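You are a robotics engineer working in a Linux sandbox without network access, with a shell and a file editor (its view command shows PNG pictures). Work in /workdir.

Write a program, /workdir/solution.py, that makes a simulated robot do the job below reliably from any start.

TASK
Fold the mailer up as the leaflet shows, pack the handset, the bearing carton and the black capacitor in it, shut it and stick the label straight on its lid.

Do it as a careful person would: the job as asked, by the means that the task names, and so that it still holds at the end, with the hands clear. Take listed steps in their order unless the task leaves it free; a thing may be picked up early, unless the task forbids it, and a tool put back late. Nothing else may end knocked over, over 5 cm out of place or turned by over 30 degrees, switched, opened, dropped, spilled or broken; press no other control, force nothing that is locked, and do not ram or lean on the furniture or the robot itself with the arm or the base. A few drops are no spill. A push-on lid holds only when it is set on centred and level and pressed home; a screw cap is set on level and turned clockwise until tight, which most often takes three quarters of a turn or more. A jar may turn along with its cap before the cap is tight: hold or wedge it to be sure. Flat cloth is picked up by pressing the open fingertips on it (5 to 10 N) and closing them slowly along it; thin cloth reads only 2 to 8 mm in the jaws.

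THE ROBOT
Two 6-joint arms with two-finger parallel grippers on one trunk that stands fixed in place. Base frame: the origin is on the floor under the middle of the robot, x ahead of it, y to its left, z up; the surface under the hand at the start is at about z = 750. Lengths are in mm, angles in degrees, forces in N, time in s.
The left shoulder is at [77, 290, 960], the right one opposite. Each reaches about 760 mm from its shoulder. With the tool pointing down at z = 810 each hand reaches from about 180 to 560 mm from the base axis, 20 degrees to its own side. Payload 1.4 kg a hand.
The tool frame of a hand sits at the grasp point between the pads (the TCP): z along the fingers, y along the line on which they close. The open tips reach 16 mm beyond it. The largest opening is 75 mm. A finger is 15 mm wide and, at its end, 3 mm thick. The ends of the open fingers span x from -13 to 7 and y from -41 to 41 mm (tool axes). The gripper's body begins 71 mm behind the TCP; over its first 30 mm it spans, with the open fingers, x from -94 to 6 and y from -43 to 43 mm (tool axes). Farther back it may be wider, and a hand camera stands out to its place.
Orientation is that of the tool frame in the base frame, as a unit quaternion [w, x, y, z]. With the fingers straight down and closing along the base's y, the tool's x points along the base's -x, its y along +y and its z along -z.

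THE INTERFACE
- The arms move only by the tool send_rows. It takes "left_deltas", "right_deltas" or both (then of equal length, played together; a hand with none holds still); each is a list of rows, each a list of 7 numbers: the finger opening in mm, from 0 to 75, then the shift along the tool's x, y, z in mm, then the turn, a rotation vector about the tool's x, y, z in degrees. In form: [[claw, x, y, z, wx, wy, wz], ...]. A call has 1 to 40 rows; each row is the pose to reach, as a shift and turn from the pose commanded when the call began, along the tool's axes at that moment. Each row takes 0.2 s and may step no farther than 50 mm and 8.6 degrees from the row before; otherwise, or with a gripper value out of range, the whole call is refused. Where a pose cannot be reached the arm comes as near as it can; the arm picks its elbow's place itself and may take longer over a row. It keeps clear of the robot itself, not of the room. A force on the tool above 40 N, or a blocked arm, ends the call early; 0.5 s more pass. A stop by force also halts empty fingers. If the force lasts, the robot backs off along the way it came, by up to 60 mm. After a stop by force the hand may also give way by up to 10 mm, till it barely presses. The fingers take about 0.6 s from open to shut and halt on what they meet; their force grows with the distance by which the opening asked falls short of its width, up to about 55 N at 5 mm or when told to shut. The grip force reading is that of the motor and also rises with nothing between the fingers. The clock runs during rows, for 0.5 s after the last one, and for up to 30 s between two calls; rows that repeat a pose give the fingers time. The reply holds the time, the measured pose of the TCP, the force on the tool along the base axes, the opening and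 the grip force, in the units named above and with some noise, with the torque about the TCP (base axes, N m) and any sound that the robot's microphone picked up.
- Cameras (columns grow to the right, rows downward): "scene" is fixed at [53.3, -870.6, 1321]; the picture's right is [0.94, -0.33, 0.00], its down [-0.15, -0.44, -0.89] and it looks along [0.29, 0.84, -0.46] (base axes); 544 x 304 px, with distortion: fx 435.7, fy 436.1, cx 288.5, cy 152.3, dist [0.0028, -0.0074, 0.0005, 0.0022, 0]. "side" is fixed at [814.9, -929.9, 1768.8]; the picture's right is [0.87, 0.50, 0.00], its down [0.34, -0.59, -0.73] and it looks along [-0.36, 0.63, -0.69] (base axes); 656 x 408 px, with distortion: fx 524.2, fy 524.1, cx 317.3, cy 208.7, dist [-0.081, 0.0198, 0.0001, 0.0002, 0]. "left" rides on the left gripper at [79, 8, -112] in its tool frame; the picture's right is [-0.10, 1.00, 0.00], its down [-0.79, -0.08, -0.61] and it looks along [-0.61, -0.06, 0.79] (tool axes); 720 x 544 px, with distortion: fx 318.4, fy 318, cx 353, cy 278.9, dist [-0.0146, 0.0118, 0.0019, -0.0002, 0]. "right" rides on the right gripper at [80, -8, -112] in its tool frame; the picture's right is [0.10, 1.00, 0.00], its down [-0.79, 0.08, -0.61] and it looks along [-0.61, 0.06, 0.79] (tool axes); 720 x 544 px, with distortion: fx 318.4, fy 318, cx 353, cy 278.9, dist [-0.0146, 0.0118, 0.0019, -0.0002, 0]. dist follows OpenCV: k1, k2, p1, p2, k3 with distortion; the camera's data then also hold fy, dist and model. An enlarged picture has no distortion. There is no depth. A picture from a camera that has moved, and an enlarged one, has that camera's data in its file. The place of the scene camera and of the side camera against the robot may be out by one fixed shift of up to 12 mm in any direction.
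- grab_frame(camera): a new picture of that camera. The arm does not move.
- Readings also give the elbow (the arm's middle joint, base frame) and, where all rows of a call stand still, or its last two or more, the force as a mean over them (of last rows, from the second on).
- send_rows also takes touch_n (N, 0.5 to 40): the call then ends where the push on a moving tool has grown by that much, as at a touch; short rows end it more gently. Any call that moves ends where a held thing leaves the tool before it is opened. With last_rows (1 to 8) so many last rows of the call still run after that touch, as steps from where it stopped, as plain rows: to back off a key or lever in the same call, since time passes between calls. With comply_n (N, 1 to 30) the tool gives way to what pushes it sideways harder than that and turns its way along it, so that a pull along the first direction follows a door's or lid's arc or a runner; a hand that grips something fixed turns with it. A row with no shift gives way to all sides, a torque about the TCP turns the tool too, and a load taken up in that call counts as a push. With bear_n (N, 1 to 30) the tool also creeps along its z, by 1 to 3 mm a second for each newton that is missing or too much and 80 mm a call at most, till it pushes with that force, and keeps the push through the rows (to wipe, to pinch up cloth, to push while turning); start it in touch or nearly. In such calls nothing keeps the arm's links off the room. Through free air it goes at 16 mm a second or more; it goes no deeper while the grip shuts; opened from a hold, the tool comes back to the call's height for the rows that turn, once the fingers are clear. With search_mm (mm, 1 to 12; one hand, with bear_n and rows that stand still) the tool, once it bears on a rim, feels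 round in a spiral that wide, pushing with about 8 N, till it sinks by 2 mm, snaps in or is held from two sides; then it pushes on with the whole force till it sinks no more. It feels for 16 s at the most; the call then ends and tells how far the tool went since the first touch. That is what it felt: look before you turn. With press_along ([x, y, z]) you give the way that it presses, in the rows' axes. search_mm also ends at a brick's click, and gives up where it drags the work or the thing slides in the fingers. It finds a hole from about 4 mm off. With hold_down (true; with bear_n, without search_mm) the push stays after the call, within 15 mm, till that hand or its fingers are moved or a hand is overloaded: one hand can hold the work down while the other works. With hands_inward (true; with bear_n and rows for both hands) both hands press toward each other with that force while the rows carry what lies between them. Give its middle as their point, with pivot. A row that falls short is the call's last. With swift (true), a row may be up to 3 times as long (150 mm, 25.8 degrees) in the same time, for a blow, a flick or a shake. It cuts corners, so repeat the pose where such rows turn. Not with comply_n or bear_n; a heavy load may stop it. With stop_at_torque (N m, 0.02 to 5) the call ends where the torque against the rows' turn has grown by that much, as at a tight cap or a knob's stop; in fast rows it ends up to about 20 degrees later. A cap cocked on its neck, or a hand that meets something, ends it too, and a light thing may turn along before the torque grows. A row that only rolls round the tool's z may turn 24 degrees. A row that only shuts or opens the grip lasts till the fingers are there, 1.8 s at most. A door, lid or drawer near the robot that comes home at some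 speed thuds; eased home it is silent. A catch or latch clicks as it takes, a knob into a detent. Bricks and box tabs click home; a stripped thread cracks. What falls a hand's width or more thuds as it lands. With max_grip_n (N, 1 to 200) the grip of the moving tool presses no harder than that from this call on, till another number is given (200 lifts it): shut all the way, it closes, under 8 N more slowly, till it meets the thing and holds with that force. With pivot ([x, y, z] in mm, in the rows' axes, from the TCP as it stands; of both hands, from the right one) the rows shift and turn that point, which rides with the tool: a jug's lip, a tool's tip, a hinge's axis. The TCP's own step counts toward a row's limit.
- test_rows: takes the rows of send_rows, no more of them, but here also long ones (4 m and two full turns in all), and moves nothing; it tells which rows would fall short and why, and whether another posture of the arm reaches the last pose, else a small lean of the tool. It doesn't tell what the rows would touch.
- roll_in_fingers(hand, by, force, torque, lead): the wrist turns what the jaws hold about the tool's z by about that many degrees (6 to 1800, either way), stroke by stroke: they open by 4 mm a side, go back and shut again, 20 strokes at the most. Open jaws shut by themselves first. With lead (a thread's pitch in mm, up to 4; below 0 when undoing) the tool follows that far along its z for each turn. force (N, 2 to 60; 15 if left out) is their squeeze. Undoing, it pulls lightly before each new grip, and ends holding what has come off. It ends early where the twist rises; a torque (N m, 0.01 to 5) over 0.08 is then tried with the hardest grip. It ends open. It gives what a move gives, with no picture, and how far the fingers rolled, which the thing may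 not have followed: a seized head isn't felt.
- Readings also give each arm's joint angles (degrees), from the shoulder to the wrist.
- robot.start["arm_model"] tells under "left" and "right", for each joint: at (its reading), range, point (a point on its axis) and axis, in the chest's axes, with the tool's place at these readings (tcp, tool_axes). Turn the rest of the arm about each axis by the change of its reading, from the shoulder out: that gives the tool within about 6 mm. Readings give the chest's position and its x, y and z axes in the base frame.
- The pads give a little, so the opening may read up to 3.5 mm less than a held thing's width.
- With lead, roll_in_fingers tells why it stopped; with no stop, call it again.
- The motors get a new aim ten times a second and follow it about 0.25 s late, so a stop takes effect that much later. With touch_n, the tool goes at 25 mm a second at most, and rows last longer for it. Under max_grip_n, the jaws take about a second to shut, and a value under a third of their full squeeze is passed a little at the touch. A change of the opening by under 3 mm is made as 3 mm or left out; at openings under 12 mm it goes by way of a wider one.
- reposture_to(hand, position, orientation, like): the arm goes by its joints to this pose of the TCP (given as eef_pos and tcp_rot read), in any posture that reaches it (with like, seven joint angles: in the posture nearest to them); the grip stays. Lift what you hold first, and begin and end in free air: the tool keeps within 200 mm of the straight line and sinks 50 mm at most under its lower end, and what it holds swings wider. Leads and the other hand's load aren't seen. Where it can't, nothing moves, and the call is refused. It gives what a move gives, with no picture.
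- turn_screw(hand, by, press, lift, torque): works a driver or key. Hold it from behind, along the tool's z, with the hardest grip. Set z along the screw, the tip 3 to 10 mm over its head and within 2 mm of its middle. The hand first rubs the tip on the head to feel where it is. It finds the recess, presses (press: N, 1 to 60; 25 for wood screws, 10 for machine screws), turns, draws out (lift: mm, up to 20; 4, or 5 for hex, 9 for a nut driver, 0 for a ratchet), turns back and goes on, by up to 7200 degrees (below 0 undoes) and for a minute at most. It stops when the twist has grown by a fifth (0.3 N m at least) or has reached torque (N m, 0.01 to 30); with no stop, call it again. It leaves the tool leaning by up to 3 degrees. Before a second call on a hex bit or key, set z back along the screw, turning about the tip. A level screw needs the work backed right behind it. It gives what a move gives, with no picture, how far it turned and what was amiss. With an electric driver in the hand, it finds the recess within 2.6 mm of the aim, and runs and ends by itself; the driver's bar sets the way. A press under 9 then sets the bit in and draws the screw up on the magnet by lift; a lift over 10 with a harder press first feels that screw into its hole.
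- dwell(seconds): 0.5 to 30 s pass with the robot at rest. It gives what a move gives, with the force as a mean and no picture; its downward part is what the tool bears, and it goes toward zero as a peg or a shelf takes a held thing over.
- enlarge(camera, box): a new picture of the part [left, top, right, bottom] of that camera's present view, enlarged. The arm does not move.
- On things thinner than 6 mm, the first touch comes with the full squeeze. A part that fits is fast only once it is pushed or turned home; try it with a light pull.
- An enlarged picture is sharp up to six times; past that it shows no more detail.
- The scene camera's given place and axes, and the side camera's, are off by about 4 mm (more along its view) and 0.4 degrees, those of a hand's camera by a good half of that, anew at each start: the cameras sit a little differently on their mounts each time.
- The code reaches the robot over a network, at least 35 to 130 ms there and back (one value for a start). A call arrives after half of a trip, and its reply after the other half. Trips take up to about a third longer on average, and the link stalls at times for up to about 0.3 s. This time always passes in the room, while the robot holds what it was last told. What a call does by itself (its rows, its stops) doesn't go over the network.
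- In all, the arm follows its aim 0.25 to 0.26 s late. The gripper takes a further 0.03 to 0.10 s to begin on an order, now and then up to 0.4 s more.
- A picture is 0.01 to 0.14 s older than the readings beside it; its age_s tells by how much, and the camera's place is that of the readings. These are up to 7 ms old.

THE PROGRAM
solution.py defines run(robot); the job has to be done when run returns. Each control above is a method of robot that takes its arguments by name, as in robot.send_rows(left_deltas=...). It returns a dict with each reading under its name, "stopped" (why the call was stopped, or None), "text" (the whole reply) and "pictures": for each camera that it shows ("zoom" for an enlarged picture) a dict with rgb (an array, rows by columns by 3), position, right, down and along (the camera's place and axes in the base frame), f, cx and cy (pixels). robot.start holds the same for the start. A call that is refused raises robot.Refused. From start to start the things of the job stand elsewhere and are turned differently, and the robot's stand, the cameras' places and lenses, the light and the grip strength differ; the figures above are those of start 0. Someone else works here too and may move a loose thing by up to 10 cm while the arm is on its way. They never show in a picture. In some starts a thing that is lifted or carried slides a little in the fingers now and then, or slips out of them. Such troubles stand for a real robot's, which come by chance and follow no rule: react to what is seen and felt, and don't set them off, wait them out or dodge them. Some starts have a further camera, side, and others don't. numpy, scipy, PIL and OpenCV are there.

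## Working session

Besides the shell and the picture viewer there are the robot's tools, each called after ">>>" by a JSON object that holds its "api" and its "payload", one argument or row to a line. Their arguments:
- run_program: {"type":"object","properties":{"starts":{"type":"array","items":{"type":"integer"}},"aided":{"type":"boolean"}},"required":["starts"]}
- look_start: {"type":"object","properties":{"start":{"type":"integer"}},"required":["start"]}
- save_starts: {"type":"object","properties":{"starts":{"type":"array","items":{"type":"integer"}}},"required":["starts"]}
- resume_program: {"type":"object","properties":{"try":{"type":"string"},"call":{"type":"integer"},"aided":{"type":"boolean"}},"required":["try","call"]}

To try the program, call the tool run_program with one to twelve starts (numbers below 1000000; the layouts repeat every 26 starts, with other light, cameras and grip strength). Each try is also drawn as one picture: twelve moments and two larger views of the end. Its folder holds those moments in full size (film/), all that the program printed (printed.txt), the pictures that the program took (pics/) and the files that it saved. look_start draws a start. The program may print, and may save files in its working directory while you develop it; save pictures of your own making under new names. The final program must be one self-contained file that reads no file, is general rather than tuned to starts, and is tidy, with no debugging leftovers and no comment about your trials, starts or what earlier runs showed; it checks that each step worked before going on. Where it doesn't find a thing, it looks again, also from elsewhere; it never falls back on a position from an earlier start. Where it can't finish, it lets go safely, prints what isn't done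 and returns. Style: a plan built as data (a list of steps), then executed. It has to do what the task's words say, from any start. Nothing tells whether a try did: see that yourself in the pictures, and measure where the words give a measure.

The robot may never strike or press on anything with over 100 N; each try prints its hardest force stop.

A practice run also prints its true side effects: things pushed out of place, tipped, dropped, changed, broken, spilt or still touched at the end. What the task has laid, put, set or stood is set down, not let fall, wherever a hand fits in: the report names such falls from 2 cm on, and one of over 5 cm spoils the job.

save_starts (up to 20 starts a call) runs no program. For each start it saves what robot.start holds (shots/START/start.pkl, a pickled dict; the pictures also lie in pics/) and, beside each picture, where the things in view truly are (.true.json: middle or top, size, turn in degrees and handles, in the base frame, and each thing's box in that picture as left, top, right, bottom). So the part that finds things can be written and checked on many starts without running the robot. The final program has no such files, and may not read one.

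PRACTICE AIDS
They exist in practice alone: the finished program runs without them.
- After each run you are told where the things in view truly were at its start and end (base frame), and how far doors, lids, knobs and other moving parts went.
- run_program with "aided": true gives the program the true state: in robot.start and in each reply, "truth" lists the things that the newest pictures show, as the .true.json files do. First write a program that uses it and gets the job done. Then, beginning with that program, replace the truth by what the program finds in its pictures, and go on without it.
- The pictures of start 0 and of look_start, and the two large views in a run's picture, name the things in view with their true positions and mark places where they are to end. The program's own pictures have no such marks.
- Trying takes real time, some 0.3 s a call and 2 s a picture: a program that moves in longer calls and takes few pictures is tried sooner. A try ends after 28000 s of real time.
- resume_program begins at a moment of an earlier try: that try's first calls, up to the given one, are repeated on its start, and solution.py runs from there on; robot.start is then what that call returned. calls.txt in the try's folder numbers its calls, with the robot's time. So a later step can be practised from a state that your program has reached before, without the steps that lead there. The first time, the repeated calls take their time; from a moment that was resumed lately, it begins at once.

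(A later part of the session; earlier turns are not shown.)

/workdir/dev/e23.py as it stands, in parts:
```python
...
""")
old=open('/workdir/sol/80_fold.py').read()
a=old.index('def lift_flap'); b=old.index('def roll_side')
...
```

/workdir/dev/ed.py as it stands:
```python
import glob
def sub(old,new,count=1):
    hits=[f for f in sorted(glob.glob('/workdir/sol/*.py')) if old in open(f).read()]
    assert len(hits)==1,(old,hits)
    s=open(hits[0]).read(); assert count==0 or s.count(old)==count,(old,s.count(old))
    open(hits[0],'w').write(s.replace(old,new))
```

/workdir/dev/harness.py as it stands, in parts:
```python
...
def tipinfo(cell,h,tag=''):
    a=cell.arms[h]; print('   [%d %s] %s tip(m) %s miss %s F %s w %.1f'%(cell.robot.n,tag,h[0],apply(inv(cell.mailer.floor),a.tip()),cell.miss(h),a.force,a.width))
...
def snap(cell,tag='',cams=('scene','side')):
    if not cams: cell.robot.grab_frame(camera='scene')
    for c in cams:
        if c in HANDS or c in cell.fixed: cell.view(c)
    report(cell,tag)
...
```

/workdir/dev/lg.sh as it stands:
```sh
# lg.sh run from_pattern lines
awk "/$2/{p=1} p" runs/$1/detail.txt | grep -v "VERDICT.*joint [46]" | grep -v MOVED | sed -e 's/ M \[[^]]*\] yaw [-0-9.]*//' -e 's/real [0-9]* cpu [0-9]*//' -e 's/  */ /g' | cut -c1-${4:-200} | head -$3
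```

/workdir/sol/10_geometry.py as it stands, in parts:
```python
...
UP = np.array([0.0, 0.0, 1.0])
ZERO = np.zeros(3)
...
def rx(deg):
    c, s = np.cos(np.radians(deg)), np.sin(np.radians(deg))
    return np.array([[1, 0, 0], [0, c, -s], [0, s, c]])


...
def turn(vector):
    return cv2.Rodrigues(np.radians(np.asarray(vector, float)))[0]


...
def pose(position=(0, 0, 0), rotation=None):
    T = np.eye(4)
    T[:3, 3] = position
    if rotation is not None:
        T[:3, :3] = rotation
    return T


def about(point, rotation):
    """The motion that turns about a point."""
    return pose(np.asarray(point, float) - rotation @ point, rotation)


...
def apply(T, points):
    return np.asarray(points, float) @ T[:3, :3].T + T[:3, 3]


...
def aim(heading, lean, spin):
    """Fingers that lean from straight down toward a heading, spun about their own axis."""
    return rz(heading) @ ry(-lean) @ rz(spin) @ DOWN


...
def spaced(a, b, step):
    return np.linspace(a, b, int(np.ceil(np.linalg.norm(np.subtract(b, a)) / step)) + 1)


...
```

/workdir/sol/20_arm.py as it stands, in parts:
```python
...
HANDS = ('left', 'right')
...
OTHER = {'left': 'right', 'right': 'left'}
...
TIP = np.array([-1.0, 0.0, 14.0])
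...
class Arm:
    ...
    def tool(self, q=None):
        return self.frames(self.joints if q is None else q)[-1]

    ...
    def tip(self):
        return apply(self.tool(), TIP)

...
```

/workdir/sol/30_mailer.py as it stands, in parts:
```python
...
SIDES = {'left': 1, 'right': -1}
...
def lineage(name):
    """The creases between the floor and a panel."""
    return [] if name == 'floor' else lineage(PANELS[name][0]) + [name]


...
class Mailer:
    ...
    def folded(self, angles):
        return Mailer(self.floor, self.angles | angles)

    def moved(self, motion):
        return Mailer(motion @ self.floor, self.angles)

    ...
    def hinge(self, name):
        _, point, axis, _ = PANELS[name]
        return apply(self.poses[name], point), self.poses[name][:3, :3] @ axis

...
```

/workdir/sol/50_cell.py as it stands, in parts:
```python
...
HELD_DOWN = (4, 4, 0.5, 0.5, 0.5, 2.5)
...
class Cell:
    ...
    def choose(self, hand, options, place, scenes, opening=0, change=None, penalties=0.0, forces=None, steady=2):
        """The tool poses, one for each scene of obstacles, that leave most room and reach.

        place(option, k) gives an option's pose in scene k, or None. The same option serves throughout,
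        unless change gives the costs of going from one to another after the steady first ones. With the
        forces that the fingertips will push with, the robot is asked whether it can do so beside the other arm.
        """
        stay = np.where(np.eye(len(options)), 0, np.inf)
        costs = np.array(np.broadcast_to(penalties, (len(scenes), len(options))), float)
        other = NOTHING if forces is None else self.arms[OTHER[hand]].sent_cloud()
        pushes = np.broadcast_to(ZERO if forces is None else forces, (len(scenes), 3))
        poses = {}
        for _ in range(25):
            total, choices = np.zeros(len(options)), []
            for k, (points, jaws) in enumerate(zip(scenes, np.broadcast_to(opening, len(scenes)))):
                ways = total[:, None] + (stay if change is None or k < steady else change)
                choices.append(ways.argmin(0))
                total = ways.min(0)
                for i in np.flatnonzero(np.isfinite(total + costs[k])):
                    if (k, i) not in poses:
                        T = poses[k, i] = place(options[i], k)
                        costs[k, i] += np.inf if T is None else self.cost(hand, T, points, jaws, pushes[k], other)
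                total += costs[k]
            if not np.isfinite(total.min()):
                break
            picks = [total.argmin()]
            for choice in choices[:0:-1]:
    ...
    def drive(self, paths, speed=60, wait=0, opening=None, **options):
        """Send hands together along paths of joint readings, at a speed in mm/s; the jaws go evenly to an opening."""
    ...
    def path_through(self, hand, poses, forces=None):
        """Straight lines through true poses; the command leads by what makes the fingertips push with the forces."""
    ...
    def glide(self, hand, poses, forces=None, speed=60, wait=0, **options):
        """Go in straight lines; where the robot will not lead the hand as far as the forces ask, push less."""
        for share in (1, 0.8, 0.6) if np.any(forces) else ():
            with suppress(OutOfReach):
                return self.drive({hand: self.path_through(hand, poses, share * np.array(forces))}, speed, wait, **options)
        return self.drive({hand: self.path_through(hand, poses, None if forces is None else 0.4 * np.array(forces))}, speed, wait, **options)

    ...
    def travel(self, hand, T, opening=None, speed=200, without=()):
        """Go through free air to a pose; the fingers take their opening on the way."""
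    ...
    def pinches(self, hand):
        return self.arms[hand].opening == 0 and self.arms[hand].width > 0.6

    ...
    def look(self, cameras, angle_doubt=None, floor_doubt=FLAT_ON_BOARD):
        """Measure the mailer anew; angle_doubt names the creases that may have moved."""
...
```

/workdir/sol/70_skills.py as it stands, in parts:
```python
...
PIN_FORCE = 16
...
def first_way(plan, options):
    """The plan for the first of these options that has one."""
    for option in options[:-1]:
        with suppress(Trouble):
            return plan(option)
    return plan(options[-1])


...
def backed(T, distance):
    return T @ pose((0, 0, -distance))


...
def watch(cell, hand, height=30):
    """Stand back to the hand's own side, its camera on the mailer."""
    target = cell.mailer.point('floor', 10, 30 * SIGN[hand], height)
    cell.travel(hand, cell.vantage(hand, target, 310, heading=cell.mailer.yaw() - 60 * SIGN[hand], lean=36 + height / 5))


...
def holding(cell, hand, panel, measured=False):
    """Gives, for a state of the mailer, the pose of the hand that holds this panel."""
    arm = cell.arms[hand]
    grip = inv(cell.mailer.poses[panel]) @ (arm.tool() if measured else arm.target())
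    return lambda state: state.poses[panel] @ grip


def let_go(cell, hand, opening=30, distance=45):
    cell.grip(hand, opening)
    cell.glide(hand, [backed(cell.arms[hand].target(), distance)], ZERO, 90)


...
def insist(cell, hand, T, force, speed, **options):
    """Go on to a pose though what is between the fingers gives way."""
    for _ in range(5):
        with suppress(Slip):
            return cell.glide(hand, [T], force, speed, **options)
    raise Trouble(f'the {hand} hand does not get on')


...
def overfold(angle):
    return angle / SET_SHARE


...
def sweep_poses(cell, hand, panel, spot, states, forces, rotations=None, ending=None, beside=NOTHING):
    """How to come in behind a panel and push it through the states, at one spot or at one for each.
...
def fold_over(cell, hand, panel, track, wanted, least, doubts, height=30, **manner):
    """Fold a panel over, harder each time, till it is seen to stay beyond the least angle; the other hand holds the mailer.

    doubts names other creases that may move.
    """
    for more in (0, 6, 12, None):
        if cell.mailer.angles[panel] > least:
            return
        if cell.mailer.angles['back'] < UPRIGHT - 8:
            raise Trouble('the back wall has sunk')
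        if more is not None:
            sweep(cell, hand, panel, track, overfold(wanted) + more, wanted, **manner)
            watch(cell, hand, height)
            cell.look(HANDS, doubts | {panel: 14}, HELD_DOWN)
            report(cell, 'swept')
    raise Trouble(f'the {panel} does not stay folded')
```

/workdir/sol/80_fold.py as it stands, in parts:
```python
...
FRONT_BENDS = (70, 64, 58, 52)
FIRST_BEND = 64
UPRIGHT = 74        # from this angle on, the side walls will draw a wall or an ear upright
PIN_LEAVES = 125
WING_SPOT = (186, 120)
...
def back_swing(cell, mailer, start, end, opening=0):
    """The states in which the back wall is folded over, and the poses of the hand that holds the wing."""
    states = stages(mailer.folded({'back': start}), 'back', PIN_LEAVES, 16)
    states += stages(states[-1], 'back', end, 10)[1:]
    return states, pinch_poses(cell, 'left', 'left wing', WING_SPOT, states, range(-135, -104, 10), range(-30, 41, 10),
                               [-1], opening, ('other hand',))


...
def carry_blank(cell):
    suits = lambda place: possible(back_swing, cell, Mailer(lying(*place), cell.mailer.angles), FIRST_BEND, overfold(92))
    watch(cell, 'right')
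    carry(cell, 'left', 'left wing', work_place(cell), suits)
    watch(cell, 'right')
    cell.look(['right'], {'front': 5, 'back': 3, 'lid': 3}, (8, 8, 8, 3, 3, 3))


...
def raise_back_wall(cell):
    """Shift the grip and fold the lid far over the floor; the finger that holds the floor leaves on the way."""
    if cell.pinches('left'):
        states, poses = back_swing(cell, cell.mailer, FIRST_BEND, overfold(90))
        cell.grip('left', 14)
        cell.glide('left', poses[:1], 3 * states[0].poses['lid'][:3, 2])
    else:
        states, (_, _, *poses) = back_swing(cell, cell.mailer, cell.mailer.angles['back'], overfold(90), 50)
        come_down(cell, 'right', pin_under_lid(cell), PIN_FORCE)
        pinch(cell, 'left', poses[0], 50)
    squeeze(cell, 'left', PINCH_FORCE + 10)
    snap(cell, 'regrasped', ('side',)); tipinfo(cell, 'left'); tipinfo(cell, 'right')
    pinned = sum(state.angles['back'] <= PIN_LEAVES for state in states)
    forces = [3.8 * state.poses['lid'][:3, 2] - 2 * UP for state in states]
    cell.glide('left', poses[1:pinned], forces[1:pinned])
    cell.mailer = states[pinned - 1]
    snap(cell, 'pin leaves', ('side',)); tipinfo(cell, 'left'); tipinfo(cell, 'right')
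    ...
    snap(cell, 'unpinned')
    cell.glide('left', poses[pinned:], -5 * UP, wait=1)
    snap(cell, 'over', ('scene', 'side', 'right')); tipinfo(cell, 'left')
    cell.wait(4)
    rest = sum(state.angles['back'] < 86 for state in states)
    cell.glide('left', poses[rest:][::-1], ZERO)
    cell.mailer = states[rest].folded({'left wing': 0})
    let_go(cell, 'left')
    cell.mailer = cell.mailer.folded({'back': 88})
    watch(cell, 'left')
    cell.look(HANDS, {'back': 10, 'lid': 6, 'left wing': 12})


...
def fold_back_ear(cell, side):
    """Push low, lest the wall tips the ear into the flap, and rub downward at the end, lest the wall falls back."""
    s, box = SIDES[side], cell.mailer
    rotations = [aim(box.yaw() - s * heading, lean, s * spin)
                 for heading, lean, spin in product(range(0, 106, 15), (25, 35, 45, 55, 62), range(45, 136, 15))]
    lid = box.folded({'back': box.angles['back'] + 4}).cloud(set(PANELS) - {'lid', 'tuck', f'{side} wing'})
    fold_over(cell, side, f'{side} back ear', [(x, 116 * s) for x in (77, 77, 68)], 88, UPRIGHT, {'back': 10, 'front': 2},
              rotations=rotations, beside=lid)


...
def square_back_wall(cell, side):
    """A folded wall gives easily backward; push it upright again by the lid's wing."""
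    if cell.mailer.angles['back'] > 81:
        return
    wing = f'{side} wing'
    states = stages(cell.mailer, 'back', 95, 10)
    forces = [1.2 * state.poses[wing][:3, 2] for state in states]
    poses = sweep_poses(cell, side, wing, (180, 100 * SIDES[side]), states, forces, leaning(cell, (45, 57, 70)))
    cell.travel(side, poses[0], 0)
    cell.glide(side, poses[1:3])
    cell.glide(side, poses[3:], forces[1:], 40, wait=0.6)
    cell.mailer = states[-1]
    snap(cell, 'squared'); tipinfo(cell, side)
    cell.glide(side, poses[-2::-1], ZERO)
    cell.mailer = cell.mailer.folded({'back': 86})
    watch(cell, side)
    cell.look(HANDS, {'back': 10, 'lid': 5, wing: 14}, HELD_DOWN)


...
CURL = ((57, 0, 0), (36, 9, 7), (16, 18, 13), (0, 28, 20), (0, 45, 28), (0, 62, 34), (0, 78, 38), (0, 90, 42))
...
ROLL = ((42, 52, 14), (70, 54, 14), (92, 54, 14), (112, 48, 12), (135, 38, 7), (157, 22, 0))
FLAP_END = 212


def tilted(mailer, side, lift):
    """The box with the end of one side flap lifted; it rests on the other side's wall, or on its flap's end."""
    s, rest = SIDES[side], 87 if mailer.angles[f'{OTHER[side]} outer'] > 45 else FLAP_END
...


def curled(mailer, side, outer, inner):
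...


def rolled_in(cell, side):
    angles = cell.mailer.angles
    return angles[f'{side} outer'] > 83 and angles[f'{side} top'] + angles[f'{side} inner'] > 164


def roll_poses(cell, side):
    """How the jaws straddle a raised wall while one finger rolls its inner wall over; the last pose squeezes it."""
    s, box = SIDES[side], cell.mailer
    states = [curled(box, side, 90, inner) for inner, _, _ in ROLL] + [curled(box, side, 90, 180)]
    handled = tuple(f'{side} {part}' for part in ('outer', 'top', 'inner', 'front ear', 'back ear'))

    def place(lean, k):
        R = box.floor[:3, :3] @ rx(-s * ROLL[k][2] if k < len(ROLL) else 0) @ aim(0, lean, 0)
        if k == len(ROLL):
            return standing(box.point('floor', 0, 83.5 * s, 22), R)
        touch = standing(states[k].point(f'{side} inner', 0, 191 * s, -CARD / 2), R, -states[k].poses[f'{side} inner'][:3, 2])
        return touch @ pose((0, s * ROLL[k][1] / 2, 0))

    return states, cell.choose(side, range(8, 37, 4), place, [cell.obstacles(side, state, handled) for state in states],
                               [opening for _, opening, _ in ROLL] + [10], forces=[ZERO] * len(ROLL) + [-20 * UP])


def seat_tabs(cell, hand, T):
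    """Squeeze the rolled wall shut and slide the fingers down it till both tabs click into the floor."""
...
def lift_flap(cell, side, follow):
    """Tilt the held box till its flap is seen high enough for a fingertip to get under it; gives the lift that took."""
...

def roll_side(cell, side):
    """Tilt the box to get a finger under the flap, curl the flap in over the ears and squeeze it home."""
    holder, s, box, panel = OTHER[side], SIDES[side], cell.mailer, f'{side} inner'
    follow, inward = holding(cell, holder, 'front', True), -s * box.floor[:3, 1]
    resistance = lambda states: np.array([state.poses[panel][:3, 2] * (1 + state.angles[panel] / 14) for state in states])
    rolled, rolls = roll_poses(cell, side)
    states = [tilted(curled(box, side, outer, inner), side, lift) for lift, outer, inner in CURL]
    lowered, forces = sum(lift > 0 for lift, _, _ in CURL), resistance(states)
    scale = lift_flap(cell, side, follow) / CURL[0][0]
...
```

```bash
cd /workdir && cat dev/harness.py mk.py; ls runs/081_start10; bash dev/lg.sh 081_start10 "== 20 " 60 200
```

```text
# ======== dev harness
final_run=run
import pickle, time, traceback, glob, os
np.set_printoptions(precision=1, suppress=True, linewidth=220)
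import builtins
def print(*a,**k):
    t=' '.join(map(str,a))
    if LOGGING: open('detail.txt','a').write(t+'\n')
    if not LOGGING or t.startswith(('Trying','Not done','The mailer','   label-lid')): builtins.print(t[:150] if LOGGING else t,**k)
LOGGING=False
class Spy:
    def __init__(s, robot, n=0):
        s._r=robot; s.start=robot.start; s.Refused=robot.Refused; s.n=n; s.truth=robot.start.get('truth'); s.clock=0; s.pic=None; s.log=[]
    def __getattr__(s, name):
        f=getattr(s._r,name)
        def call(**k):
            r=f(**k); s.n+=1
            if r.get('truth') is not None: s.truth=r['truth']
            s.clock=r.get('clock',s.clock)
            for t in r.get('truth') or []:
                if t['name'] in ('mailer','label',*ITEMS):
                    p=np.array(t['centre']); o=s.__dict__.setdefault('last',{}).get(t['name'],p); s.last[t['name']]=p
                    if np.linalg.norm(p-o)>12: print('   MOVED',s.n,t['name'],o,'->',p,'yaw',t['yaw'],'tilt',t['tilt'])
            if r.get('pictures'): s.pic=list(r['pictures'].values())[0]
            for key in r:
                if 'sound' in key or 'heard' in key: print('   SOUND',s.n,key,r[key])
            if name=='test_rows' and 'every row' not in r['text']: print('   VERDICT',s.n,r['text'][:200].replace('\n',' '))
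            if name=='send_rows':
                t=r['text'].split('clock')[0].strip()
                if t or r['stopped']: print('   TEXT',s.n,r['stopped'],t[:400])
                for l in r['text'].split('\n'):
                    if 'out of reach' in l or 'leant' in l: print('   REACH',s.n,l[:220])
                s.log.append((s.n,{a:b for a,b in r.items() if a not in('pictures',)}))
            return r
        return call
def state_of(cell):
    d=dict(cell.__dict__); d.pop('robot'); d['arms']={h:dict(a.__dict__) for h,a in cell.arms.items()}
    d['mailer']=None if cell.mailer is None else (cell.mailer.floor,cell.mailer.angles); return d
def restore(cell,d):
    d=dict(d); arms={}; d.setdefault('clicks',0); d.setdefault('end',400. if d['label'] is None else d['label'][1,3]+760); d.setdefault('labelled',False); d.setdefault('label_grip',None)
    for h,a in d['arms'].items(): arms[h]=Arm(h); arms[h].__dict__.update(a)
    d['arms']=arms; d['mailer']=d['mailer'] and Mailer(*d['mailer']); cell.__dict__.update(d)
TNAME={'front wall':'front','back wall':'back','lid':'lid','tuck flap':'tuck'}
def true_state(cell):
    fl=None; ang={}
    for t in cell.robot.truth or []:
        n=t['name']
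        if n=='mailer': fl=(np.array(t['centre']),t['yaw']+90,t['tilt'])
        elif n.startswith('mailer ') and 'now' in t:
            k=n[7:]; k=TNAME.get(k,k).replace(' outer wall',' outer').replace(' inner wall',' inner').replace(' wall top',' top').replace(' lid wing',' wing'); ang[k]=t['now']
    return fl,ang
def short(n): return ''.join(w[0] for w in n.split()).upper() if ' ' in n else n
def report(cell,tag=''):
    m=cell.mailer; fl,ang=true_state(cell); s='   [%d t%.0f %s]'%(cell.robot.n,cell.robot.clock,tag)
    if m is not None:
        s+=' M %s yaw %.1f'%(m.floor[:3,3],m.yaw())
        if fl is not None:
            W=getattr(cell,'to_world',np.eye(4)); s+=' (true %s %.0f tilt %s)'%(apply(W,fl[0]),wrap(fl[1]+yaw_of(W)),fl[2])
        s+=' '+' '.join('%s %.0f/%s'%(short(n),m.angles.get(n,-999),'%.0f'%ang[n] if n in ang else '?') for n in list(CREASES)+[k for k in ang if k not in CREASES] if (abs(m.angles.get(n,9))>2.5 or abs(ang.get(n,0))>2.5) and not (m.angles['left inner']>45 and m.angles['right inner']>45 and not cell.items.get('handset',np.eye(4))[2,3]<762.5 and n.split()[-1] in ('ear','outer','top','inner')))
    print(s)
def tipinfo(cell,h,tag=''):
    a=cell.arms[h]; print('   [%d %s] %s tip(m) %s miss %s F %s w %.1f'%(cell.robot.n,tag,h[0],apply(inv(cell.mailer.floor),a.tip()),cell.miss(h),a.force,a.width))
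_view=Cell.view
def spy_view(cell,camera,*a):
    v=_view(cell,camera,*a)
    if isinstance(cell.robot,Spy):
        st=state_of(cell); st.pop('fixed')
        pickle.dump(dict(pic=cell.robot.pic,camera=v.camera,clear=np.packbits(v.clear),name=camera,state=st,truth=cell.robot.truth),open('v%04d.pkl'%cell.robot.n,'wb'))
    return v
Cell.view=spy_view
def snap(cell,tag='',cams=('scene','side')):
    if not cams: cell.robot.grab_frame(camera='scene')
    for c in cams:
        if c in HANDS or c in cell.fixed: cell.view(c)
    report(cell,tag)
def run(robot):
    global PLAN, recover, ATTEMPTS, LOGGING
    LOGGING=True
    k0=0; flat=[(i,st) for i,S in enumerate(PLAN) for st in S.steps]; ATTEMPTS=TRIES
    if RESUME:
        run_,k0=RESUME; ck=pickle.load(open(glob.glob('/workdir/runs/%s/ck%02d.pkl'%(run_,k0))[0],'rb'))
        cell=Cell.__new__(Cell); restore(cell,ck['state']); cell.robot=Spy(robot,ck['n'])
    else: cell=Cell(Spy(robot))
    class Stop(BaseException): pass
    skip=[k0]
    def wrapped(k,action):
        def go(cell,*args):
            if k<skip[0]: return
            skip[0]=0
            if not os.path.exists('ck%02d.pkl'%k): pickle.dump(dict(state=state_of(cell),n=cell.robot.n),open('ck%02d.pkl'%k,'wb'))
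            if k==STOP: raise Stop
            t=time.time(); c=time.process_time(); n=cell.robot.n; print('== %d %s %s (call %d)'%(k,action.__name__,' '.join(getattr(a,'__name__',a) for a in args),cell.robot.n))
            try: action(cell,*args)
            except Exception as e:
                print('FAILED',repr(e),[f.name+':'+str(f.lineno) for f in traceback.extract_tb(e.__traceback__)][1:])
                for h in HANDS: cell.mailer and tipinfo(cell,h)
                try: snap(cell,'fail',('scene','side','left','right'))
                except Exception as e2: print(repr(e2))
                raise
            finally: pickle.dump(cell.robot.log,open('log.pkl','wb'))
            if action is calibrate_arms:
                fl,_=true_state(cell)
                if fl is not None: cell.to_world=cell.mailer.floor@inv(lying(fl[0][0],fl[0][1],fl[1]))
            if cell.robot.n>n and action is not park: report(cell,'real %.0f cpu %.0f'%(time.time()-t,time.process_time()-c))
        return go
    PLAN=[S._replace(steps=[(wrapped(k,st[0]),*st[1:]) for k,(j,st) in enumerate(flat) if j==i]) for i,S in enumerate(PLAN) if i>=flat[k0][0]]
    _recover=recover
    def recover(cell,creases):
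        try: _recover(cell,creases)
        except Exception as e:
            print('RECOVERY FAILED',repr(e),[f.name+':'+str(f.lineno) for f in traceback.extract_tb(e.__traceback__)][1:]); raise
        finally: report(cell,'recovered')
    globals()['Cell']=lambda r:cell
    try: final_run(cell.robot)
    except Stop: pass
    snap(cell,'end',('side',))
    T={t['name']:t for t in cell.robot.truth or []}
    if 'label' in T and 'mailer lid' in T and hasattr(cell,'to_world'):
        t=T['label']; y=T['mailer']['yaw']+90 if 'mailer' in T else cell.mailer.yaw()-yaw_of(cell.to_world)
        print('   label-lid',rz(-y)@(np.subtract(t['centre'],T['mailer lid']['centre'])),'yaw %.0f'%wrap(t['yaw']+90-y,90),'tilt',t['tilt'])
"""mk.py [final] [stop=K] [from=RUNDIR:K] [extra.py ...] -> solution.py"""
import sys,glob,pickle,re
a=sys.argv[1:]; out='\n\n'.join(open(f).read() for f in sorted(glob.glob('/workdir/sol/*.py')))
if 'final' in a:
    out=''.join(l for l in out.splitlines(True) if not re.match(r"\s+(snap\(|tipinfo\(|report\(|print\('   )",l))
else:
    o=dict(x.split('=') for x in a if '=' in x); R=None
    if 'from' in o:
        r,k=o['from'].split(':'); R=(r,int(k)); f='/workdir/runs/%s/ck%02d.pkl'%R
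        print('resume try',r,'call',pickle.load(open(f,'rb'))['n'])
    out+=open('/workdir/dev/harness.py').read()+'\nRESUME=%r\nSTOP=%s\nTRIES=%s\n'%(R,o.get('stop'),o.get('tries',2))
    for x in a:
        if x.endswith('.py'): out+=open(x).read()
compile(out,'s','exec'); open('/workdir/solution.py','w').write(out)
calls.txt
ck00.pkl
ck01.pkl
ck02.pkl
ck03.pkl
ck04.pkl
ck05.pkl
ck06.pkl
ck07.pkl
ck08.pkl
ck09.pkl
ck10.pkl
ck11.pkl
ck12.pkl
ck13.pkl
ck14.pkl
ck15.pkl
ck16.pkl
ck17.pkl
ck18.pkl
ck19.pkl
ck20.pkl
detail.txt
film
film.png
log.pkl
pics
printed.txt
solution.py
v0007.pkl
v0010.pkl
v0013.pkl
v0016.pkl
v0019.pkl
v0022.pkl
v0025.pkl
v0030.pkl
v0033.pkl
v0036.pkl
v0039.pkl
v0042.pkl
v0045.pkl
v0048.pkl
v0051.pkl
v0052.pkl
v0055.pkl
v0058.pkl
v0063.pkl
v0066.pkl
v0073.pkl
v0076.pkl
v0089.pkl
v0104.pkl
v0111.pkl
v0116.pkl
v0119.pkl
v0132.pkl
v0145.pkl
v0152.pkl
v0157.pkl
v0158.pkl
v0159.pkl
v0184.pkl
v0185.pkl
v0186.pkl
v0193.pkl
v0194.pkl
v0195.pkl
v0208.pkl
v0209.pkl
v0210.pkl
v0241.pkl
v0242.pkl
v0243.pkl
v0256.pkl
v0263.pkl
v0266.pkl
v0271.pkl
v0272.pkl
v0275.pkl
v0276.pkl
v0277.pkl
v0287.pkl
v0288.pkl
v0289.pkl
v0290.pkl
v0293.pkl
v0294.pkl
v0295.pkl
v0325.pkl
v0326.pkl
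v0327.pkl
v0328.pkl
v0333.pkl
v0334.pkl
v0335.pkl
v0336.pkl
v0339.pkl
v0340.pkl
v0341.pkl
v0348.pkl
v0349.pkl
v0350.pkl
v0351.pkl
v0362.pkl
v0363.pkl
v0364.pkl
v0365.pkl
v0373.pkl
v0374.pkl
v0379.pkl
v0380.pkl
v0381.pkl
v0382.pkl
v0410.pkl
v0411.pkl
v0412.pkl
v0413.pkl
v0414.pkl
v0415.pkl
v0416.pkl
v0417.pkl
v0430.pkl
v0431.pkl
v0432.pkl
v0433.pkl
v0434.pkl
v0435.pkl
v0436.pkl
v0437.pkl
v0440.pkl
v0441.pkl
v0442.pkl
v0451.pkl
v0452.pkl
v0453.pkl
v0454.pkl
v0462.pkl
v0463.pkl
v0468.pkl
v0469.pkl
v0470.pkl
v0471.pkl
v0499.pkl
v0500.pkl
v0501.pkl
v0502.pkl
v0512.pkl
v0513.pkl
v0514.pkl
v0515.pkl
v0544.pkl
v0547.pkl
v0556.pkl
v0559.pkl
v0568.pkl
v0571.pkl
v0580.pkl
v0583.pkl
v0590.pkl
v0591.pkl
v0592.pkl
v0593.pkl
v0610.pkl
v0611.pkl
v0612.pkl
v0613.pkl
v0614.pkl
v0615.pkl
v0616.pkl
v0617.pkl
v0626.pkl
== 20 roll_side left (call 502)
 [515 t459 tilt 57.0 lack 5.4] (true [422.7 -25.3 784. ] 0 tilt 9) front 82/85 back 86/84 lid 3/3 LFE 91/90 LBE 82/? LT -3/? RO 3/2 RT 0/3
 [527 t474 upright] (true [427.7 -25.3 763. ] -1 tilt 0) front 89/90 back 86/? lid 3/3 LFE 91/90 LBE 82/91 LO 90/90 LT 21/27 LI 21/13
 [527 ] l tip(m) [-4.1 66.8 92.5] miss [ 4. -3.4 6.7] F [2. 1. 0.7] w 0.0
 [544 t486 squeezed] (true [427.7 -25.3 763. ] -1 tilt 0) front 89/90 back 86/82 lid 3/? LFE 91/90 LBE 82/90 LO 90/90 LT 90/68 LI 90/112
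 [544 ] l tip(m) [-1.6 83.8 23.1] miss [ 1.5 -0.2 3.9] F [ 1.2 -1.7 -2.2] w 6.1
 [547 t492 slid] (true [427.7 -25.3 763. ] -1 tilt 0) front 89/90 back 86/82 lid 3/? LFE 91/90 LBE 82/90 LO 90/90 LT 90/69 LI 90/111
 [547 ] l tip(m) [-0.9 84.1 5.3] miss [ 1. -0.3 7.8] F [-2.1 0.7 11.2] w 6.1
 [556 t500 squeezed] (true [427.7 -25.3 763. ] -1 tilt 0) front 89/90 back 86/83 lid 3/? LFE 91/90 LBE 82/90 LO 90/90 LT 90/65 LI 90/115
 [556 ] l tip(m) [-0.2 83.4 29. ] miss [ 0. 0.4 -1.9] F [0. 0.3 2.2] w 6.1
 [559 t507 slid] (true [427.7 -25.3 763. ] -1 tilt 0) front 89/90 back 86/83 lid 3/? LFE 91/90 LBE 82/90 LO 90/90 LT 90/69 LI 90/111
 [559 ] l tip(m) [ 2.1 84.7 5. ] miss [-2.1 -1.3 8.1] F [-3. 1.6 15.1] w 6.1
 [568 t515 squeezed] (true [427.7 -25.3 763. ] -1 tilt 0) front 89/90 back 86/83 lid 3/? LFE 91/90 LBE 82/90 LO 90/90 LT 90/64 LI 90/116
 [568 ] l tip(m) [-0.6 83.2 29.1] miss [ 0.4 0.2 -2.1] F [-0.9 0.4 3.9] w 5.7
 [571 t520 slid] (true [427.7 -25.3 763. ] -1 tilt 0) front 89/90 back 86/83 lid 3/? LFE 91/90 LBE 82/90 LO 90/90 LT 90/68 LI 90/112
 [571 ] l tip(m) [ 1.1 84. 5.6] miss [-1.1 -0.7 7.5] F [ 0.9 -0.3 10.6] w 6.1
 [580 t528 squeezed] (true [427.7 -25.3 763. ] -1 tilt 0) front 89/90 back 86/83 lid 3/? LFE 91/90 LBE 82/90 LO 90/90 LT 90/62 LI 90/117
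 [580 ] l tip(m) [-1.3 81.9 28. ] miss [ 1.2 1.3 -1. ] F [0.2 0.7 3.3] w 5.7
 [583 t536 slid] (true [427.7 -25.3 763. ] -1 tilt 0) front 89/90 back 86/83 lid 3/? LFE 91/90 LBE 82/90 LO 90/90 LT 90/71 LI 90/109
 [583 ] l tip(m) [ 1. 84.6 4.3] miss [-1. -2.6 8.7] F [-0.1 0.7 20.8] w 6.1
FAILED Trouble('the tabs do not click into the floor') ['roll_side:2198', 'seat_tabs:2152']
 [589 ] l tip(m) [-0.3 79.1 30.2] miss [0.2 2.8 0.8] F [ 1. -1.2 -2.2] w 16.0
 [589 ] r tip(m) [-58.3 -29.1 34.5] miss [-1.6 -1.2 -2.5] F [ 0.3 -0.6 4.2] w 1.5
 [593 t542 fail] (true [427.7 -25.3 763. ] -1 tilt 0) front 89/90 back 86/83 lid 3/? LFE 91/90 LBE 82/89 LO 90/89 LT 90/59 LI 90/107
Trying to fold the left ears in and roll the left wall over them: the tabs do not click into the floor
 [617 t556 recovered] (true [427.7 -24.3 763. ] -1 tilt 0) front 89/? back 83/? lid 3/2 LFE 83/90 LBE 86/82 LO 52/51 LT 24/39 LI 113/70
Not done: fold the left ears in and roll the left wall over them; let the box go; fold the right ears in and roll the right wall over them; draw the box to where it is packed; pack the bearing carton;
 [626 t565 end] (true [427.7 -24.3 763. ] -1 tilt 0) front 89/? back 83/? lid 3/? LFE 83/? LBE 86/? LO 52/? LT 24/39 LI 113/70
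```

```bash
cd /workdir && cat > dev/e25.py <<'EOF'
import sys; sys.path.insert(0,'/workdir/dev')
from ed import sub
sub("""        stay = np.where(np.eye(len(options)), 0, np.inf)
""","")
sub("""                ways = total[:, None] + (stay if change is None or k < steady else change)
                choices.append(ways.argmin(0))
                total = ways.min(0)
""","""                if change is None or k < steady:
                    choices.append(range(len(options)))
                else:
                    ways = total[:, None] + change
                    choices.append(ways.argmin(0))
                    total = ways.min(0)
""")
sub("""        if cell.mailer.angles['back'] < UPRIGHT - 8:""","""        if 'back' in lineage(panel) and cell.mailer.angles['back'] < UPRIGHT - 8:""")
sub("""for x in (77, 77, 68)], 88, UPRIGHT""","""for x in (77, 77, 68)], 92, UPRIGHT""")
sub("""    if cell.mailer.angles['back'] > 81:""","""    if cell.mailer.angles['back'] > 84:""")
sub("""    cell.mailer = cell.mailer.folded({'back': 86})""","""    cell.mailer = cell.mailer.folded({'back': 88})""")
sub("""    if cell.pinches('left'):
        states, poses = back_swing(cell, cell.mailer, FIRST_BEND, overfold(90))
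""","""    if cell.pinches('left'):
        states, poses = first_way(lambda end: back_swing(cell, cell.mailer, FIRST_BEND, end), BACK_BENDS)
""")
sub("""        states, (_, _, *poses) = back_swing(cell, cell.mailer, cell.mailer.angles['back'], overfold(90), 50)
""","""        states, (_, _, *poses) = first_way(lambda end: back_swing(cell, cell.mailer, cell.mailer.angles['back'], end, 50), BACK_BENDS)
""")
sub("""FIRST_BEND = 64
""","""FIRST_BEND = 64
BACK_BENDS = (160, 156, 152)
""")
sub("""cell.mailer.angles), FIRST_BEND, overfold(92))""","""cell.mailer.angles), FIRST_BEND, BACK_BENDS[1])""")
sub("""FLAP_END = 212
""","""ROLL_AGAIN = ((100, 54, -4), (118, 46, 0), *ROLL[-2:])
FLAP_END = 212
""")
sub('''def rolled_in(cell, side):
    angles = cell.mailer.angles
    return angles[f'{side} outer'] > 83 and angles[f'{side} top'] + angles[f'{side} inner'] > 164
''','''def curl_of(mailer, side):
    return mailer.angles[f'{side} outer'], mailer.angles[f'{side} top'] + mailer.angles[f'{side} inner']


def rolled_in(cell, side):
    return np.greater(curl_of(cell.mailer, side), (83, 164)).all()


def curl_forces(states, side):
    return np.array([state.poses[f'{side} inner'][:3, 2] * (1 + state.angles[f'{side} inner'] / 14) for state in states])
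''')
sub('''def roll_poses(cell, side):''','''def roll_poses(cell, side, steps):''')
sub("""for inner, _, _ in ROLL] + [curled(box, side, 90, 180)]""","""for inner, _, _ in steps] + [curled(box, side, 90, 180)]""")
sub("""        R = box.floor[:3, :3] @ rx(-s * ROLL[k][2] if k < len(ROLL) else 0) @ aim(0, lean, 0)
        if k == len(ROLL):""","""        R = box.floor[:3, :3] @ rx(-s * steps[k][2] if k < len(steps) else 0) @ aim(0, lean, 0)
        if k == len(steps):""")
sub("""s * ROLL[k][1] / 2, 0))""","""s * steps[k][1] / 2, 0))""")
sub("""[opening for _, opening, _ in ROLL] + [10], forces=[ZERO] * len(ROLL) + [-20 * UP])""","""[opening for _, opening, _ in steps] + [10], forces=[ZERO] * len(steps) + [-20 * UP])""")
s=open('/workdir/sol/80_fold.py').read()
i=s.index('def roll_side(')
s=s[:i]+'''def curl_flap(cell, side, follow, ending):
    """Get a fingertip under a side flap, tilting the box while the flap lies low, and push the flap upright."""
    holder, box, (outer, inner) = OTHER[side], cell.mailer, curl_of(cell.mailer, side)
    steps = CURL if outer < 18 else [(0, min(outer, 70), inner)] + [step for step in CURL if step[1] > min(outer, 70) + 6]
    states = [tilted(curled(box, side, *angles), side, lift) for lift, *angles in steps]
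    lowered, forces = sum(lift > 0 for lift, _, _ in steps), curl_forces(states, side)
    scale = lift_flap(cell, side, follow) / CURL[0][0] if lowered else 0
    poses = sweep_poses(cell, side, f'{side} inner', (0, 191 * SIDES[side]), states, forces, ending=ending[:3, :3])
    cell.travel(side, poses[0], 0)
    cell.glide(side, poses[1:3])
    if lowered:
        lowering = [follow(tilted(box, side, scale * lift)) for lift, _, _ in CURL[1:lowered + 1]]
        cell.drive({side: cell.path_through(side, poses[3:lowered + 3], forces[1:lowered + 1]),
                    holder: cell.path_through(holder, lowering)}, 40)
        cell.glide(holder, [follow(box)], -PIN_FORCE * UP)
    cell.glide(side, poses[lowered + 3:], forces[lowered + 1:])
    cell.arms[side].opening = 13


def raise_sprung_wall(cell, side, straddle):
    """Straddle a rolled wall that has sprung open, as it lies, and swing it upright."""
    point, axis = cell.mailer.hinge(f'{side} outer')
    poses = [about(point, turn(axis * (angle - 90))) @ straddle for angle in spaced(curl_of(cell.mailer, side)[0] - 6, 90, 12)]
    cell.travel(side, backed(poses[0], 50), ROLL_AGAIN[0][1])
    cell.glide(side, poses[:1])
    cell.glide(side, poses[1:], -2 * SIDES[side] * cell.mailer.floor[:3, 1], 40)


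def roll_side(cell, side):
    """Raise the side wall, roll its inner wall in over the ears and squeeze it home."""
    holder, box = OTHER[side], cell.mailer
    follow, steps = holding(cell, holder, 'front', True), ROLL if curl_of(box, side)[1] < 60 else ROLL_AGAIN
    rolled, rolls = roll_poses(cell, side, steps)
    if steps is ROLL:
        curl_flap(cell, side, follow, rolls[0])
    else:
        raise_sprung_wall(cell, side, rolls[0])
    drift = pose((cell.arms[holder].tip() - apply(follow(box), TIP)) * (1, 1, 0))
    forces = curl_forces(rolled, side) - 2.5 * SIDES[side] * box.floor[:3, 1]
    for k, (inner, opening, _) in enumerate(steps):
        cell.mailer = rolled[k].moved(drift)
        snap(cell, 'rolling', ()) if k == 0 else 0; tipinfo(cell, side)
        insist(cell, side, drift @ rolls[k], forces[k] if inner < 120 else -3 * UP, 40, opening=opening)
    cell.glide(holder, [cell.arms[holder].tool()], -2 * UP)
    cell.mailer = rolled[-1].moved(drift)
    seat_tabs(cell, side, drift @ rolls[-1])
    let_go(cell, side, 30, 75)
    watch(cell, side)
    cell.look(HANDS, {f'{side} outer': 3, f'{side} inner': 8, 'back': 2, 'lid': 3}, HELD_DOWN)
'''
open('/workdir/sol/80_fold.py','w').write(s)
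EOF
python3 dev/e25.py; cat sol/82_pack.py; sed -n '/^ITEMS/,$p' sol/40_vision.py; cat dev/vb1.py dev/vb2.py
```

```text
# ---------------------------------------------------------------------------- packing

# Where an item is set down in the box, and the y to which it is then slid: by the walls the open hand has no room.
PLACES = {'bearing carton': (-5, -14, -46), 'black capacitor': (-4, 17, 49), 'handset': (1, 5, 5)}
ITEM_GRIP = 11
OVER_WALL, OVER_ITEMS = 85, 32
UNDER_LID = (30, 36)      # the leans with which the hand clears the upright lid


def footprint(name, T):
    length, width, _ = ITEMS[name][0]
    return apply(T, block_cloud((-length / 2, length / 2), (-width / 2, width / 2), (0, 0), 8))


def plan_transfer(cell, name, start, place, lift, leans=range(-30, 41, 6)):
    """The left hand's poses above and at an item's start, and above and at its place."""
    (length, width, _), _ = ITEMS[name]
    turns = [pose(rotation=rz(angle)) for angle in range(0, 360, 90 if length == width else 180)]
    grips = list(product(leans, (0, -length / 8, length / 8)))
    options = [(start @ turn_ @ grip, place @ pose(rotation=rz(flip)) @ grip)
               for lean, shift in grips for grip in [standing((shift, 0, 4), aim(0, lean, 0))]
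               for turn_, flip in product(turns, (0, 180))]
    penalties = np.repeat([abs(lean) / 20 + abs(shift) / 4 for lean, shift in grips], len(options) // len(grips))
    return cell.choose('left', options, lambda option, k: raised(option[k // 2], lift * (1 - k % 2)),
                       [cell.obstacles('left', without=(name,))] * 4, [width + 30, width + 30, width, width + 4], penalties=penalties)


def find_again(cell, name):
    """Look for an item from where the hand is, and else from above its surroundings; gives how far it has moved."""
    last = cell.items[name][:2, 3]
    if not spot_item(cell, name, [cell.view('left')], last, 15):
        spots = last + [(0, 0), (60, 80), (0, -100), (-60, 100), (100, 0)]
        if not any(spot_item(cell, name, views) for views in views_from_above(cell, 'left', spots)):
            raise Trouble(f'the {name} is not to be seen')
    return np.linalg.norm(cell.items[name][:2, 3] - last)


def set_down(cell, T):
    cell.glide('left', [raised(T, 24)])
    cell.settle('left')
    cell.glide('left', [raised(T, -3)], speed=30, wait=0.2)
    if cell.miss('left')[2] < -12:
        raise Trouble('the item does not get down to its place')


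def home_in(cell, name, place, lift):
    """Bring the open hand close over an item, looking at it on the way; gives the poses of its transfer."""
    poses = plan_transfer(cell, name, cell.items[name], place, lift)
    height = OVER_WALL
    for _ in range(7):
        cell.travel('left', raised(poses[1], height), ITEMS[name][0][1] + 26)
        moved = find_again(cell, name)
        poses = plan_transfer(cell, name, cell.items[name], place, lift)
        steady = moved < (12 if height == OVER_WALL else 5) and gap(cell.arms['left'].target(), poses[1])[1] < 20
        if steady and height == OVER_ITEMS:
            return poses
        height = OVER_ITEMS if steady else OVER_WALL
    raise Trouble(f'the {name} does not stay where it is seen')


def transfer(cell, name, place, lift):
    """Pick an item up and set it down in a place."""
    arm, size = cell.arms['left'], ITEMS[name][0]
    park(cell, 'right')
    poses = home_in(cell, name, place, lift)
    cell.travel('left', raised(poses[1], OVER_ITEMS))
    cell.glide('left', [raised(poses[1], 3)])
    cell.settle('left')
    cell.glide('left', [poses[1]])
    if abs(cell.grip('left', 0, ITEM_GRIP, 1.6) - size[1] + 1) > 4:
        raise Trouble(f'the {name} is not in the fingers')
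    snap(cell, 'gripped', ('left',)); tipinfo(cell, 'left')
    arm.carries(solid_of(size, cell.items[name]))
    try:
        cell.glide('left', [raised(poses[1], OVER_ITEMS)], ZERO, 100)
        (cell.approach if lift == OVER_WALL else cell.travel)('left', poses[2], speed=140, without=(name,))
        cell.settle('left', 2, 1)
        set_down(cell, poses[3])
        cell.items[name] = place
    except Trouble:
        if arm.width > size[1] - 6:
            cell.travel('left', raised(poses[1], OVER_ITEMS), speed=140, without=(name,))
            set_down(cell, poses[1])
        raise
    finally:
        arm.load = ()
    snap(cell, 'set down', ('left',)); tipinfo(cell, 'left')
    cell.grip('left', size[1] + 6)
    cell.glide('left', [raised(poses[3], OVER_WALL)], ZERO, 90)


def set_aside(cell, name, beside=NOTHING):
    """Take an item to a free place on the board, where it lies well for packing."""
    things = cKDTree(np.vstack([cell.obstacles('left', without=(name, 'other hand')), beside])[:, :2])
    places = [pose((x, y, BOARD_Z), rz(yaw)) for x, y, yaw in product(range(260, 561, 15), range(100, 501, 15), range(0, 180, 30))]

    def cost(T):
        points = footprint(name, T)[:, :2]
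        room = min(things.query(points)[0].min(), 15 + min(points[:, 0].min() - cell.edge, cell.end - points[:, 1].max()), 38)
        return abs(T[:2, 3] - (410, 300)).sum() / 20 + abs(yaw_of(T) - 90) / 10 - room if room > 20 else np.inf

    for place in sorted((T for T in places if cost(T) < np.inf), key=cost)[:60]:
        if possible(plan_transfer, cell, name, place, place, OVER_WALL, UNDER_LID[1:]) \
                and possible(plan_transfer, cell, name, cell.items[name], place, OVER_ITEMS):
            transfer(cell, name, place, OVER_ITEMS)
            cell.grip('left', ITEMS[name][0][1] + 26)
            return find_again(cell, name)
    raise Trouble(f'there is no free place for the {name}')


def work_area(cell):
    """Where the blank is to be tipped and folded, and where the open lid would hinder the hand from picking."""
    floor = cell.mailer.floor
    if not ready_to_tip(cell, floor):
        floor = lying(cell.edge + 97, floor[1, 3], -11)
    x, y, _ = packing_place(cell)
    floors = (floor, drawn_in(cell) @ pose((12, 6, 0)) @ floor, lying(*work_place(cell)))
    return np.vstack([Mailer(T).cloud() for T in floors] + [block_cloud((x - 30, x + 160), (y, y + 195), (BOARD_Z, BOARD_Z), 12)])


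def in_the_way(cell):
    area = cKDTree(work_area(cell)[:, :2])
    return [name for name, T in cell.items.items() if area.query(footprint(name, T)[:, :2])[0].min() < 15]


def clear_space(cell):
    for name in in_the_way(cell):
        set_aside(cell, name, work_area(cell))


def in_box_frame(cell, name):
    return apply(inv(cell.mailer.floor), footprint(name, cell.items[name]))[:, :2]


def packed(cell, name):
    """Whether an item was last seen on the box's floor, clear of where the lid's flaps go in."""
    return (abs(in_box_frame(cell, name)).max(0) < (60, 79)).all()


def still_to_slide(cell, name):
    _, first, last = PLACES[name]
    return np.sign(last - first) * (last - in_box_frame(cell, name)[:, 1].mean()) > 5


def look_into_box(cell, name):
    middle = cell.mailer.point('floor', 0, 0, CARD / 2)
    cell.travel('left', cell.vantage('left', middle, 260, heading=cell.mailer.yaw(), lean=10), 75)
    views = [cell.view('left')]
    T, match = refind_block(views, ITEMS[name][0], cell.items[name])
    if match > 0.45:
        cell.items[name] = T
    elif not spot_item(cell, name, views, middle, 60, middle[2]):
        find_again(cell, name)
        raise Trouble(f'the {name} is not in the box')
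    print('   seen', apply(inv(cell.mailer.floor), cell.items[name][:3, 3]))


def put_in(cell, name):
    """Set an item down in the box; one that lies awkwardly is first turned on the board."""
    if not packed(cell, name):
        place = cell.mailer.floor @ pose((*PLACES[name][:2], CARD / 2))
        if not possible(plan_transfer, cell, name, cell.items[name], place, OVER_WALL):
            set_aside(cell, name)
        transfer(cell, name, place, OVER_WALL)
        look_into_box(cell, name)


def slide_over(cell, name):
    """Push an item toward its side wall with the shut fingertips."""
    goal = PLACES[name][2]
    s = np.sign(goal)
    for _ in range(3):
        points = in_box_frame(cell, name)
        (x, y), side = points.mean(0), s * (s * points[:, 1]).min()
        if not still_to_slide(cell, name):
            return
        tips = [cell.mailer.point('floor', x + 3, at_y, 5) for at_y in (side - 13 * s, side + goal - y - 4 * s)]
        rotations = [aim(cell.mailer.yaw(), lean, 0) for lean in range(18, 43, 6)]
        above, beside, pushed = cell.choose('left', rotations, lambda R, k: raised(standing(tips[k // 2], R), OVER_WALL * (k == 0)),
                                            [cell.obstacles('left', without=(name,))] * 3)
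        cell.travel('left', above, 0)
        cell.glide('left', [raised(beside, 22)])
        cell.settle('left', 2, 1)
        cell.glide('left', [beside, pushed], speed=40)
        cell.settle('left', 2, 1)
        cell.glide('left', [beside, above], ZERO, 90)
        cell.items[name] = pose((goal - y) * cell.mailer.floor[:3, 1]) @ cell.items[name]
        look_into_box(cell, name)
ITEMS = {'handset': ((88, 36, 17), 'white'), 'bearing carton': ((44, 44, 17), 'blue'),
         'black capacitor': ((55, 30, 18), 'dark')}
LABEL, LABEL_Z = 100.0, BOARD_Z + 75
FEEDER = ((-27, 93), (-59, 59), (-75, -0.5))    # as seen from the label's middle
BOARD_DEPTH = 440
WALL_GAP = 150      # a wall may stand so far beyond the board's left end


def solid_of(size, T):
    """The corners of a block that stands on this pose."""
    return apply(T, corners((-size[0] / 2, size[0] / 2), (-size[1] / 2, size[1] / 2), (0, size[2])))


def match_solid(views, colour, solid):
    """How well the outline of a convex solid parts its colour from the rest, from 0 to 1."""
    scores = []
    for view in views:
        hull = cv2.convexHull(view.project(solid).astype(np.float32))[:, 0]
        sides = np.roll(hull, -1, 0) - hull
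        lengths = np.linalg.norm(sides, axis=1) + 1e-6
        outward = sides[:, ::-1] * (1, -1) / lengths[:, None]
        spots = hull[:, None, None] + np.linspace(0.1, 0.9, 9)[:, None, None] * sides[:, None, None]
        across = np.array([0.7, 1.5, 3, 5])[:, None] * outward[:, None, None]
        image = getattr(view, colour)
        clear = view.sample(view.clear, spots + across) * view.sample(view.clear, spots - across)
        contrast = (view.sample(image, spots - across) - view.sample(image, spots + across)) * clear
        scores.append([(contrast.mean((1, 2)) @ lengths) / lengths.sum(), (clear.mean((1, 2)) @ lengths) / lengths.sum()])
    contrast, seen = np.sum(scores, axis=0)
    return contrast / max(seen, 0.8)


def find_block(views, colour, size, z, allowed, least_colour=0.15, step=3):
    """The pose of a block that stands at height z, and how well its outline matches; glare may hide most of its colour."""
    kind = 'thing' if size[2] else colour
    plans = lambda name: np.array([view.plan(getattr(view, name), z + 0.8 * size[2], step) for view in views])
    share = lambda name: plans(name).sum(0) / np.maximum(plans('clear').sum(0), 1)
    tone = plans(colour).max(0)
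    grid = np.meshgrid(np.arange(*MAP_X, step), np.arange(*MAP_Y, step), indexing='ij')
    evidence = np.where(allowed(*grid), (tone + share(kind)) / 2, 0) - (share('board') + share('card')) / 3
    outline = corners((-size[0] / 2, size[0] / 2), (-size[1] / 2, size[1] / 2), (0,))[[0, 1, 3, 2]]
    found = [(0.0, None, 0.0)]
    for _ in range(4):
        score, x, y, yaw = match_outlines(evidence, step, [outline], range(-90, 90, 10), 12)
        covered = np.hypot(grid[0] - x, grid[1] - y) < size[1] / 2
        evidence[covered] = -1
        if score > 0 and allowed(x, y) and tone[covered].mean() >= least_colour:
            T, match = refind_block(views, size, pose((x, y, z), rz(yaw)), kind, 6)
            found.append((match + tone[covered].mean() / 2, T, match))
    return max(found, key=lambda entry: entry[0])[1:]


def refind_block(views, size, T, colour='thing', doubt=16):
    """The pose of a block that is about where it should be, and how well it matches."""
    place = lambda p: T @ pose((p[0], p[1], 0), rz(p[2]))
    score = lambda p: match_solid(views, colour, solid_of(size, place(p)))
    shifts = spaced(-doubt, doubt, 8)
    found, value = climb(score, max(product(shifts, shifts, (-14, 0, 14)), key=score), (4, 4, 6), 5)
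    return place(found), value


def find_board_end(view):
    """The farthest y at which the board is seen."""
    return MAP_Y[0] + 3 * np.flatnonzero(view.plan(view.board, BOARD_Z, 3).sum(0) > 20).max(initial=0)


def find_board_edge(views, y):
    """The x of the board's near edge around y."""
    found = []
    for view in views:
        board, clear = view.plan(view.board, BOARD_Z, 1.5), view.plan(view.clear & ~view.card, BOARD_Z, 1.5)
        columns = slice(int((y - 300 - MAP_Y[0]) / 1.5), int((y + 300 - MAP_Y[0]) / 1.5))
        board, clear = board[:, columns], clear[:, columns]
        rise = cv2.filter2D(board, -1, np.r_[-np.ones(6), 0, np.ones(6)][:, None]) / 6
        rise *= cv2.erode(clear, np.ones((13, 1))) > 0.99
        rise *= np.cumsum(board, axis=0) < 8
        found += [row for row, value in zip(rise.argmax(0), rise.max(0)) if value > 0.8]
    return MAP_X[0] + 1.5 * (np.median(found) + 0.5) if len(found) > 40 else None
OFF=eval(os.environ.get('OFF','[0.7,1.5,3,5]'))
def match_solid(views, colours, solid):
    scores = []
    for view in views:
        hull = cv2.convexHull(view.project(solid).astype(np.float32))[:, 0]
        sides = np.roll(hull, -1, 0) - hull
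        lengths = np.linalg.norm(sides, axis=1) + 1e-6
        outward = sides[:, ::-1] * (1, -1) / lengths[:, None]
        spots = hull[:, None, None] + np.linspace(0.1, 0.9, 9)[:, None, None] * sides[:, None, None]
        scale = max(1, view.focal[0] / apply(inv(view.camera), solid)[:, 2].mean())
        across = scale * np.array(OFF)[:, None] * outward[:, None, None]
        clear = view.sample(view.clear, spots + across) * view.sample(view.clear, spots - across)
        contrast = sum(view.sample(getattr(view, c), spots - across) - view.sample(getattr(view, c), spots + across) for c in colours).clip(-1,1) * clear
        scores.append([(contrast.mean((1, 2)) @ lengths) / lengths.sum(), (clear.mean((1, 2)) @ lengths) / lengths.sum()])
    contrast, seen = np.sum(scores, axis=0)
    return contrast / max(seen, 0.8)
def track(c,v,name,T): return refind_block([v],ITEMS[name][0],T,('thing',ITEMS[name][1]) if not os.environ.get('ONLY') else ('thing',))
src=open('/workdir/sol/40_vision.py').read().replace("(bright > 0.35 * level)","(bright > %s * level)"%os.environ.get('TB','0.2')).replace("(55, 30, 18)","(48, 30, 18)").replace("(88, 36, 17)","(86, 36, 17)")
exec(src); exec(open('/workdir/dev/vb1.py').read())
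```

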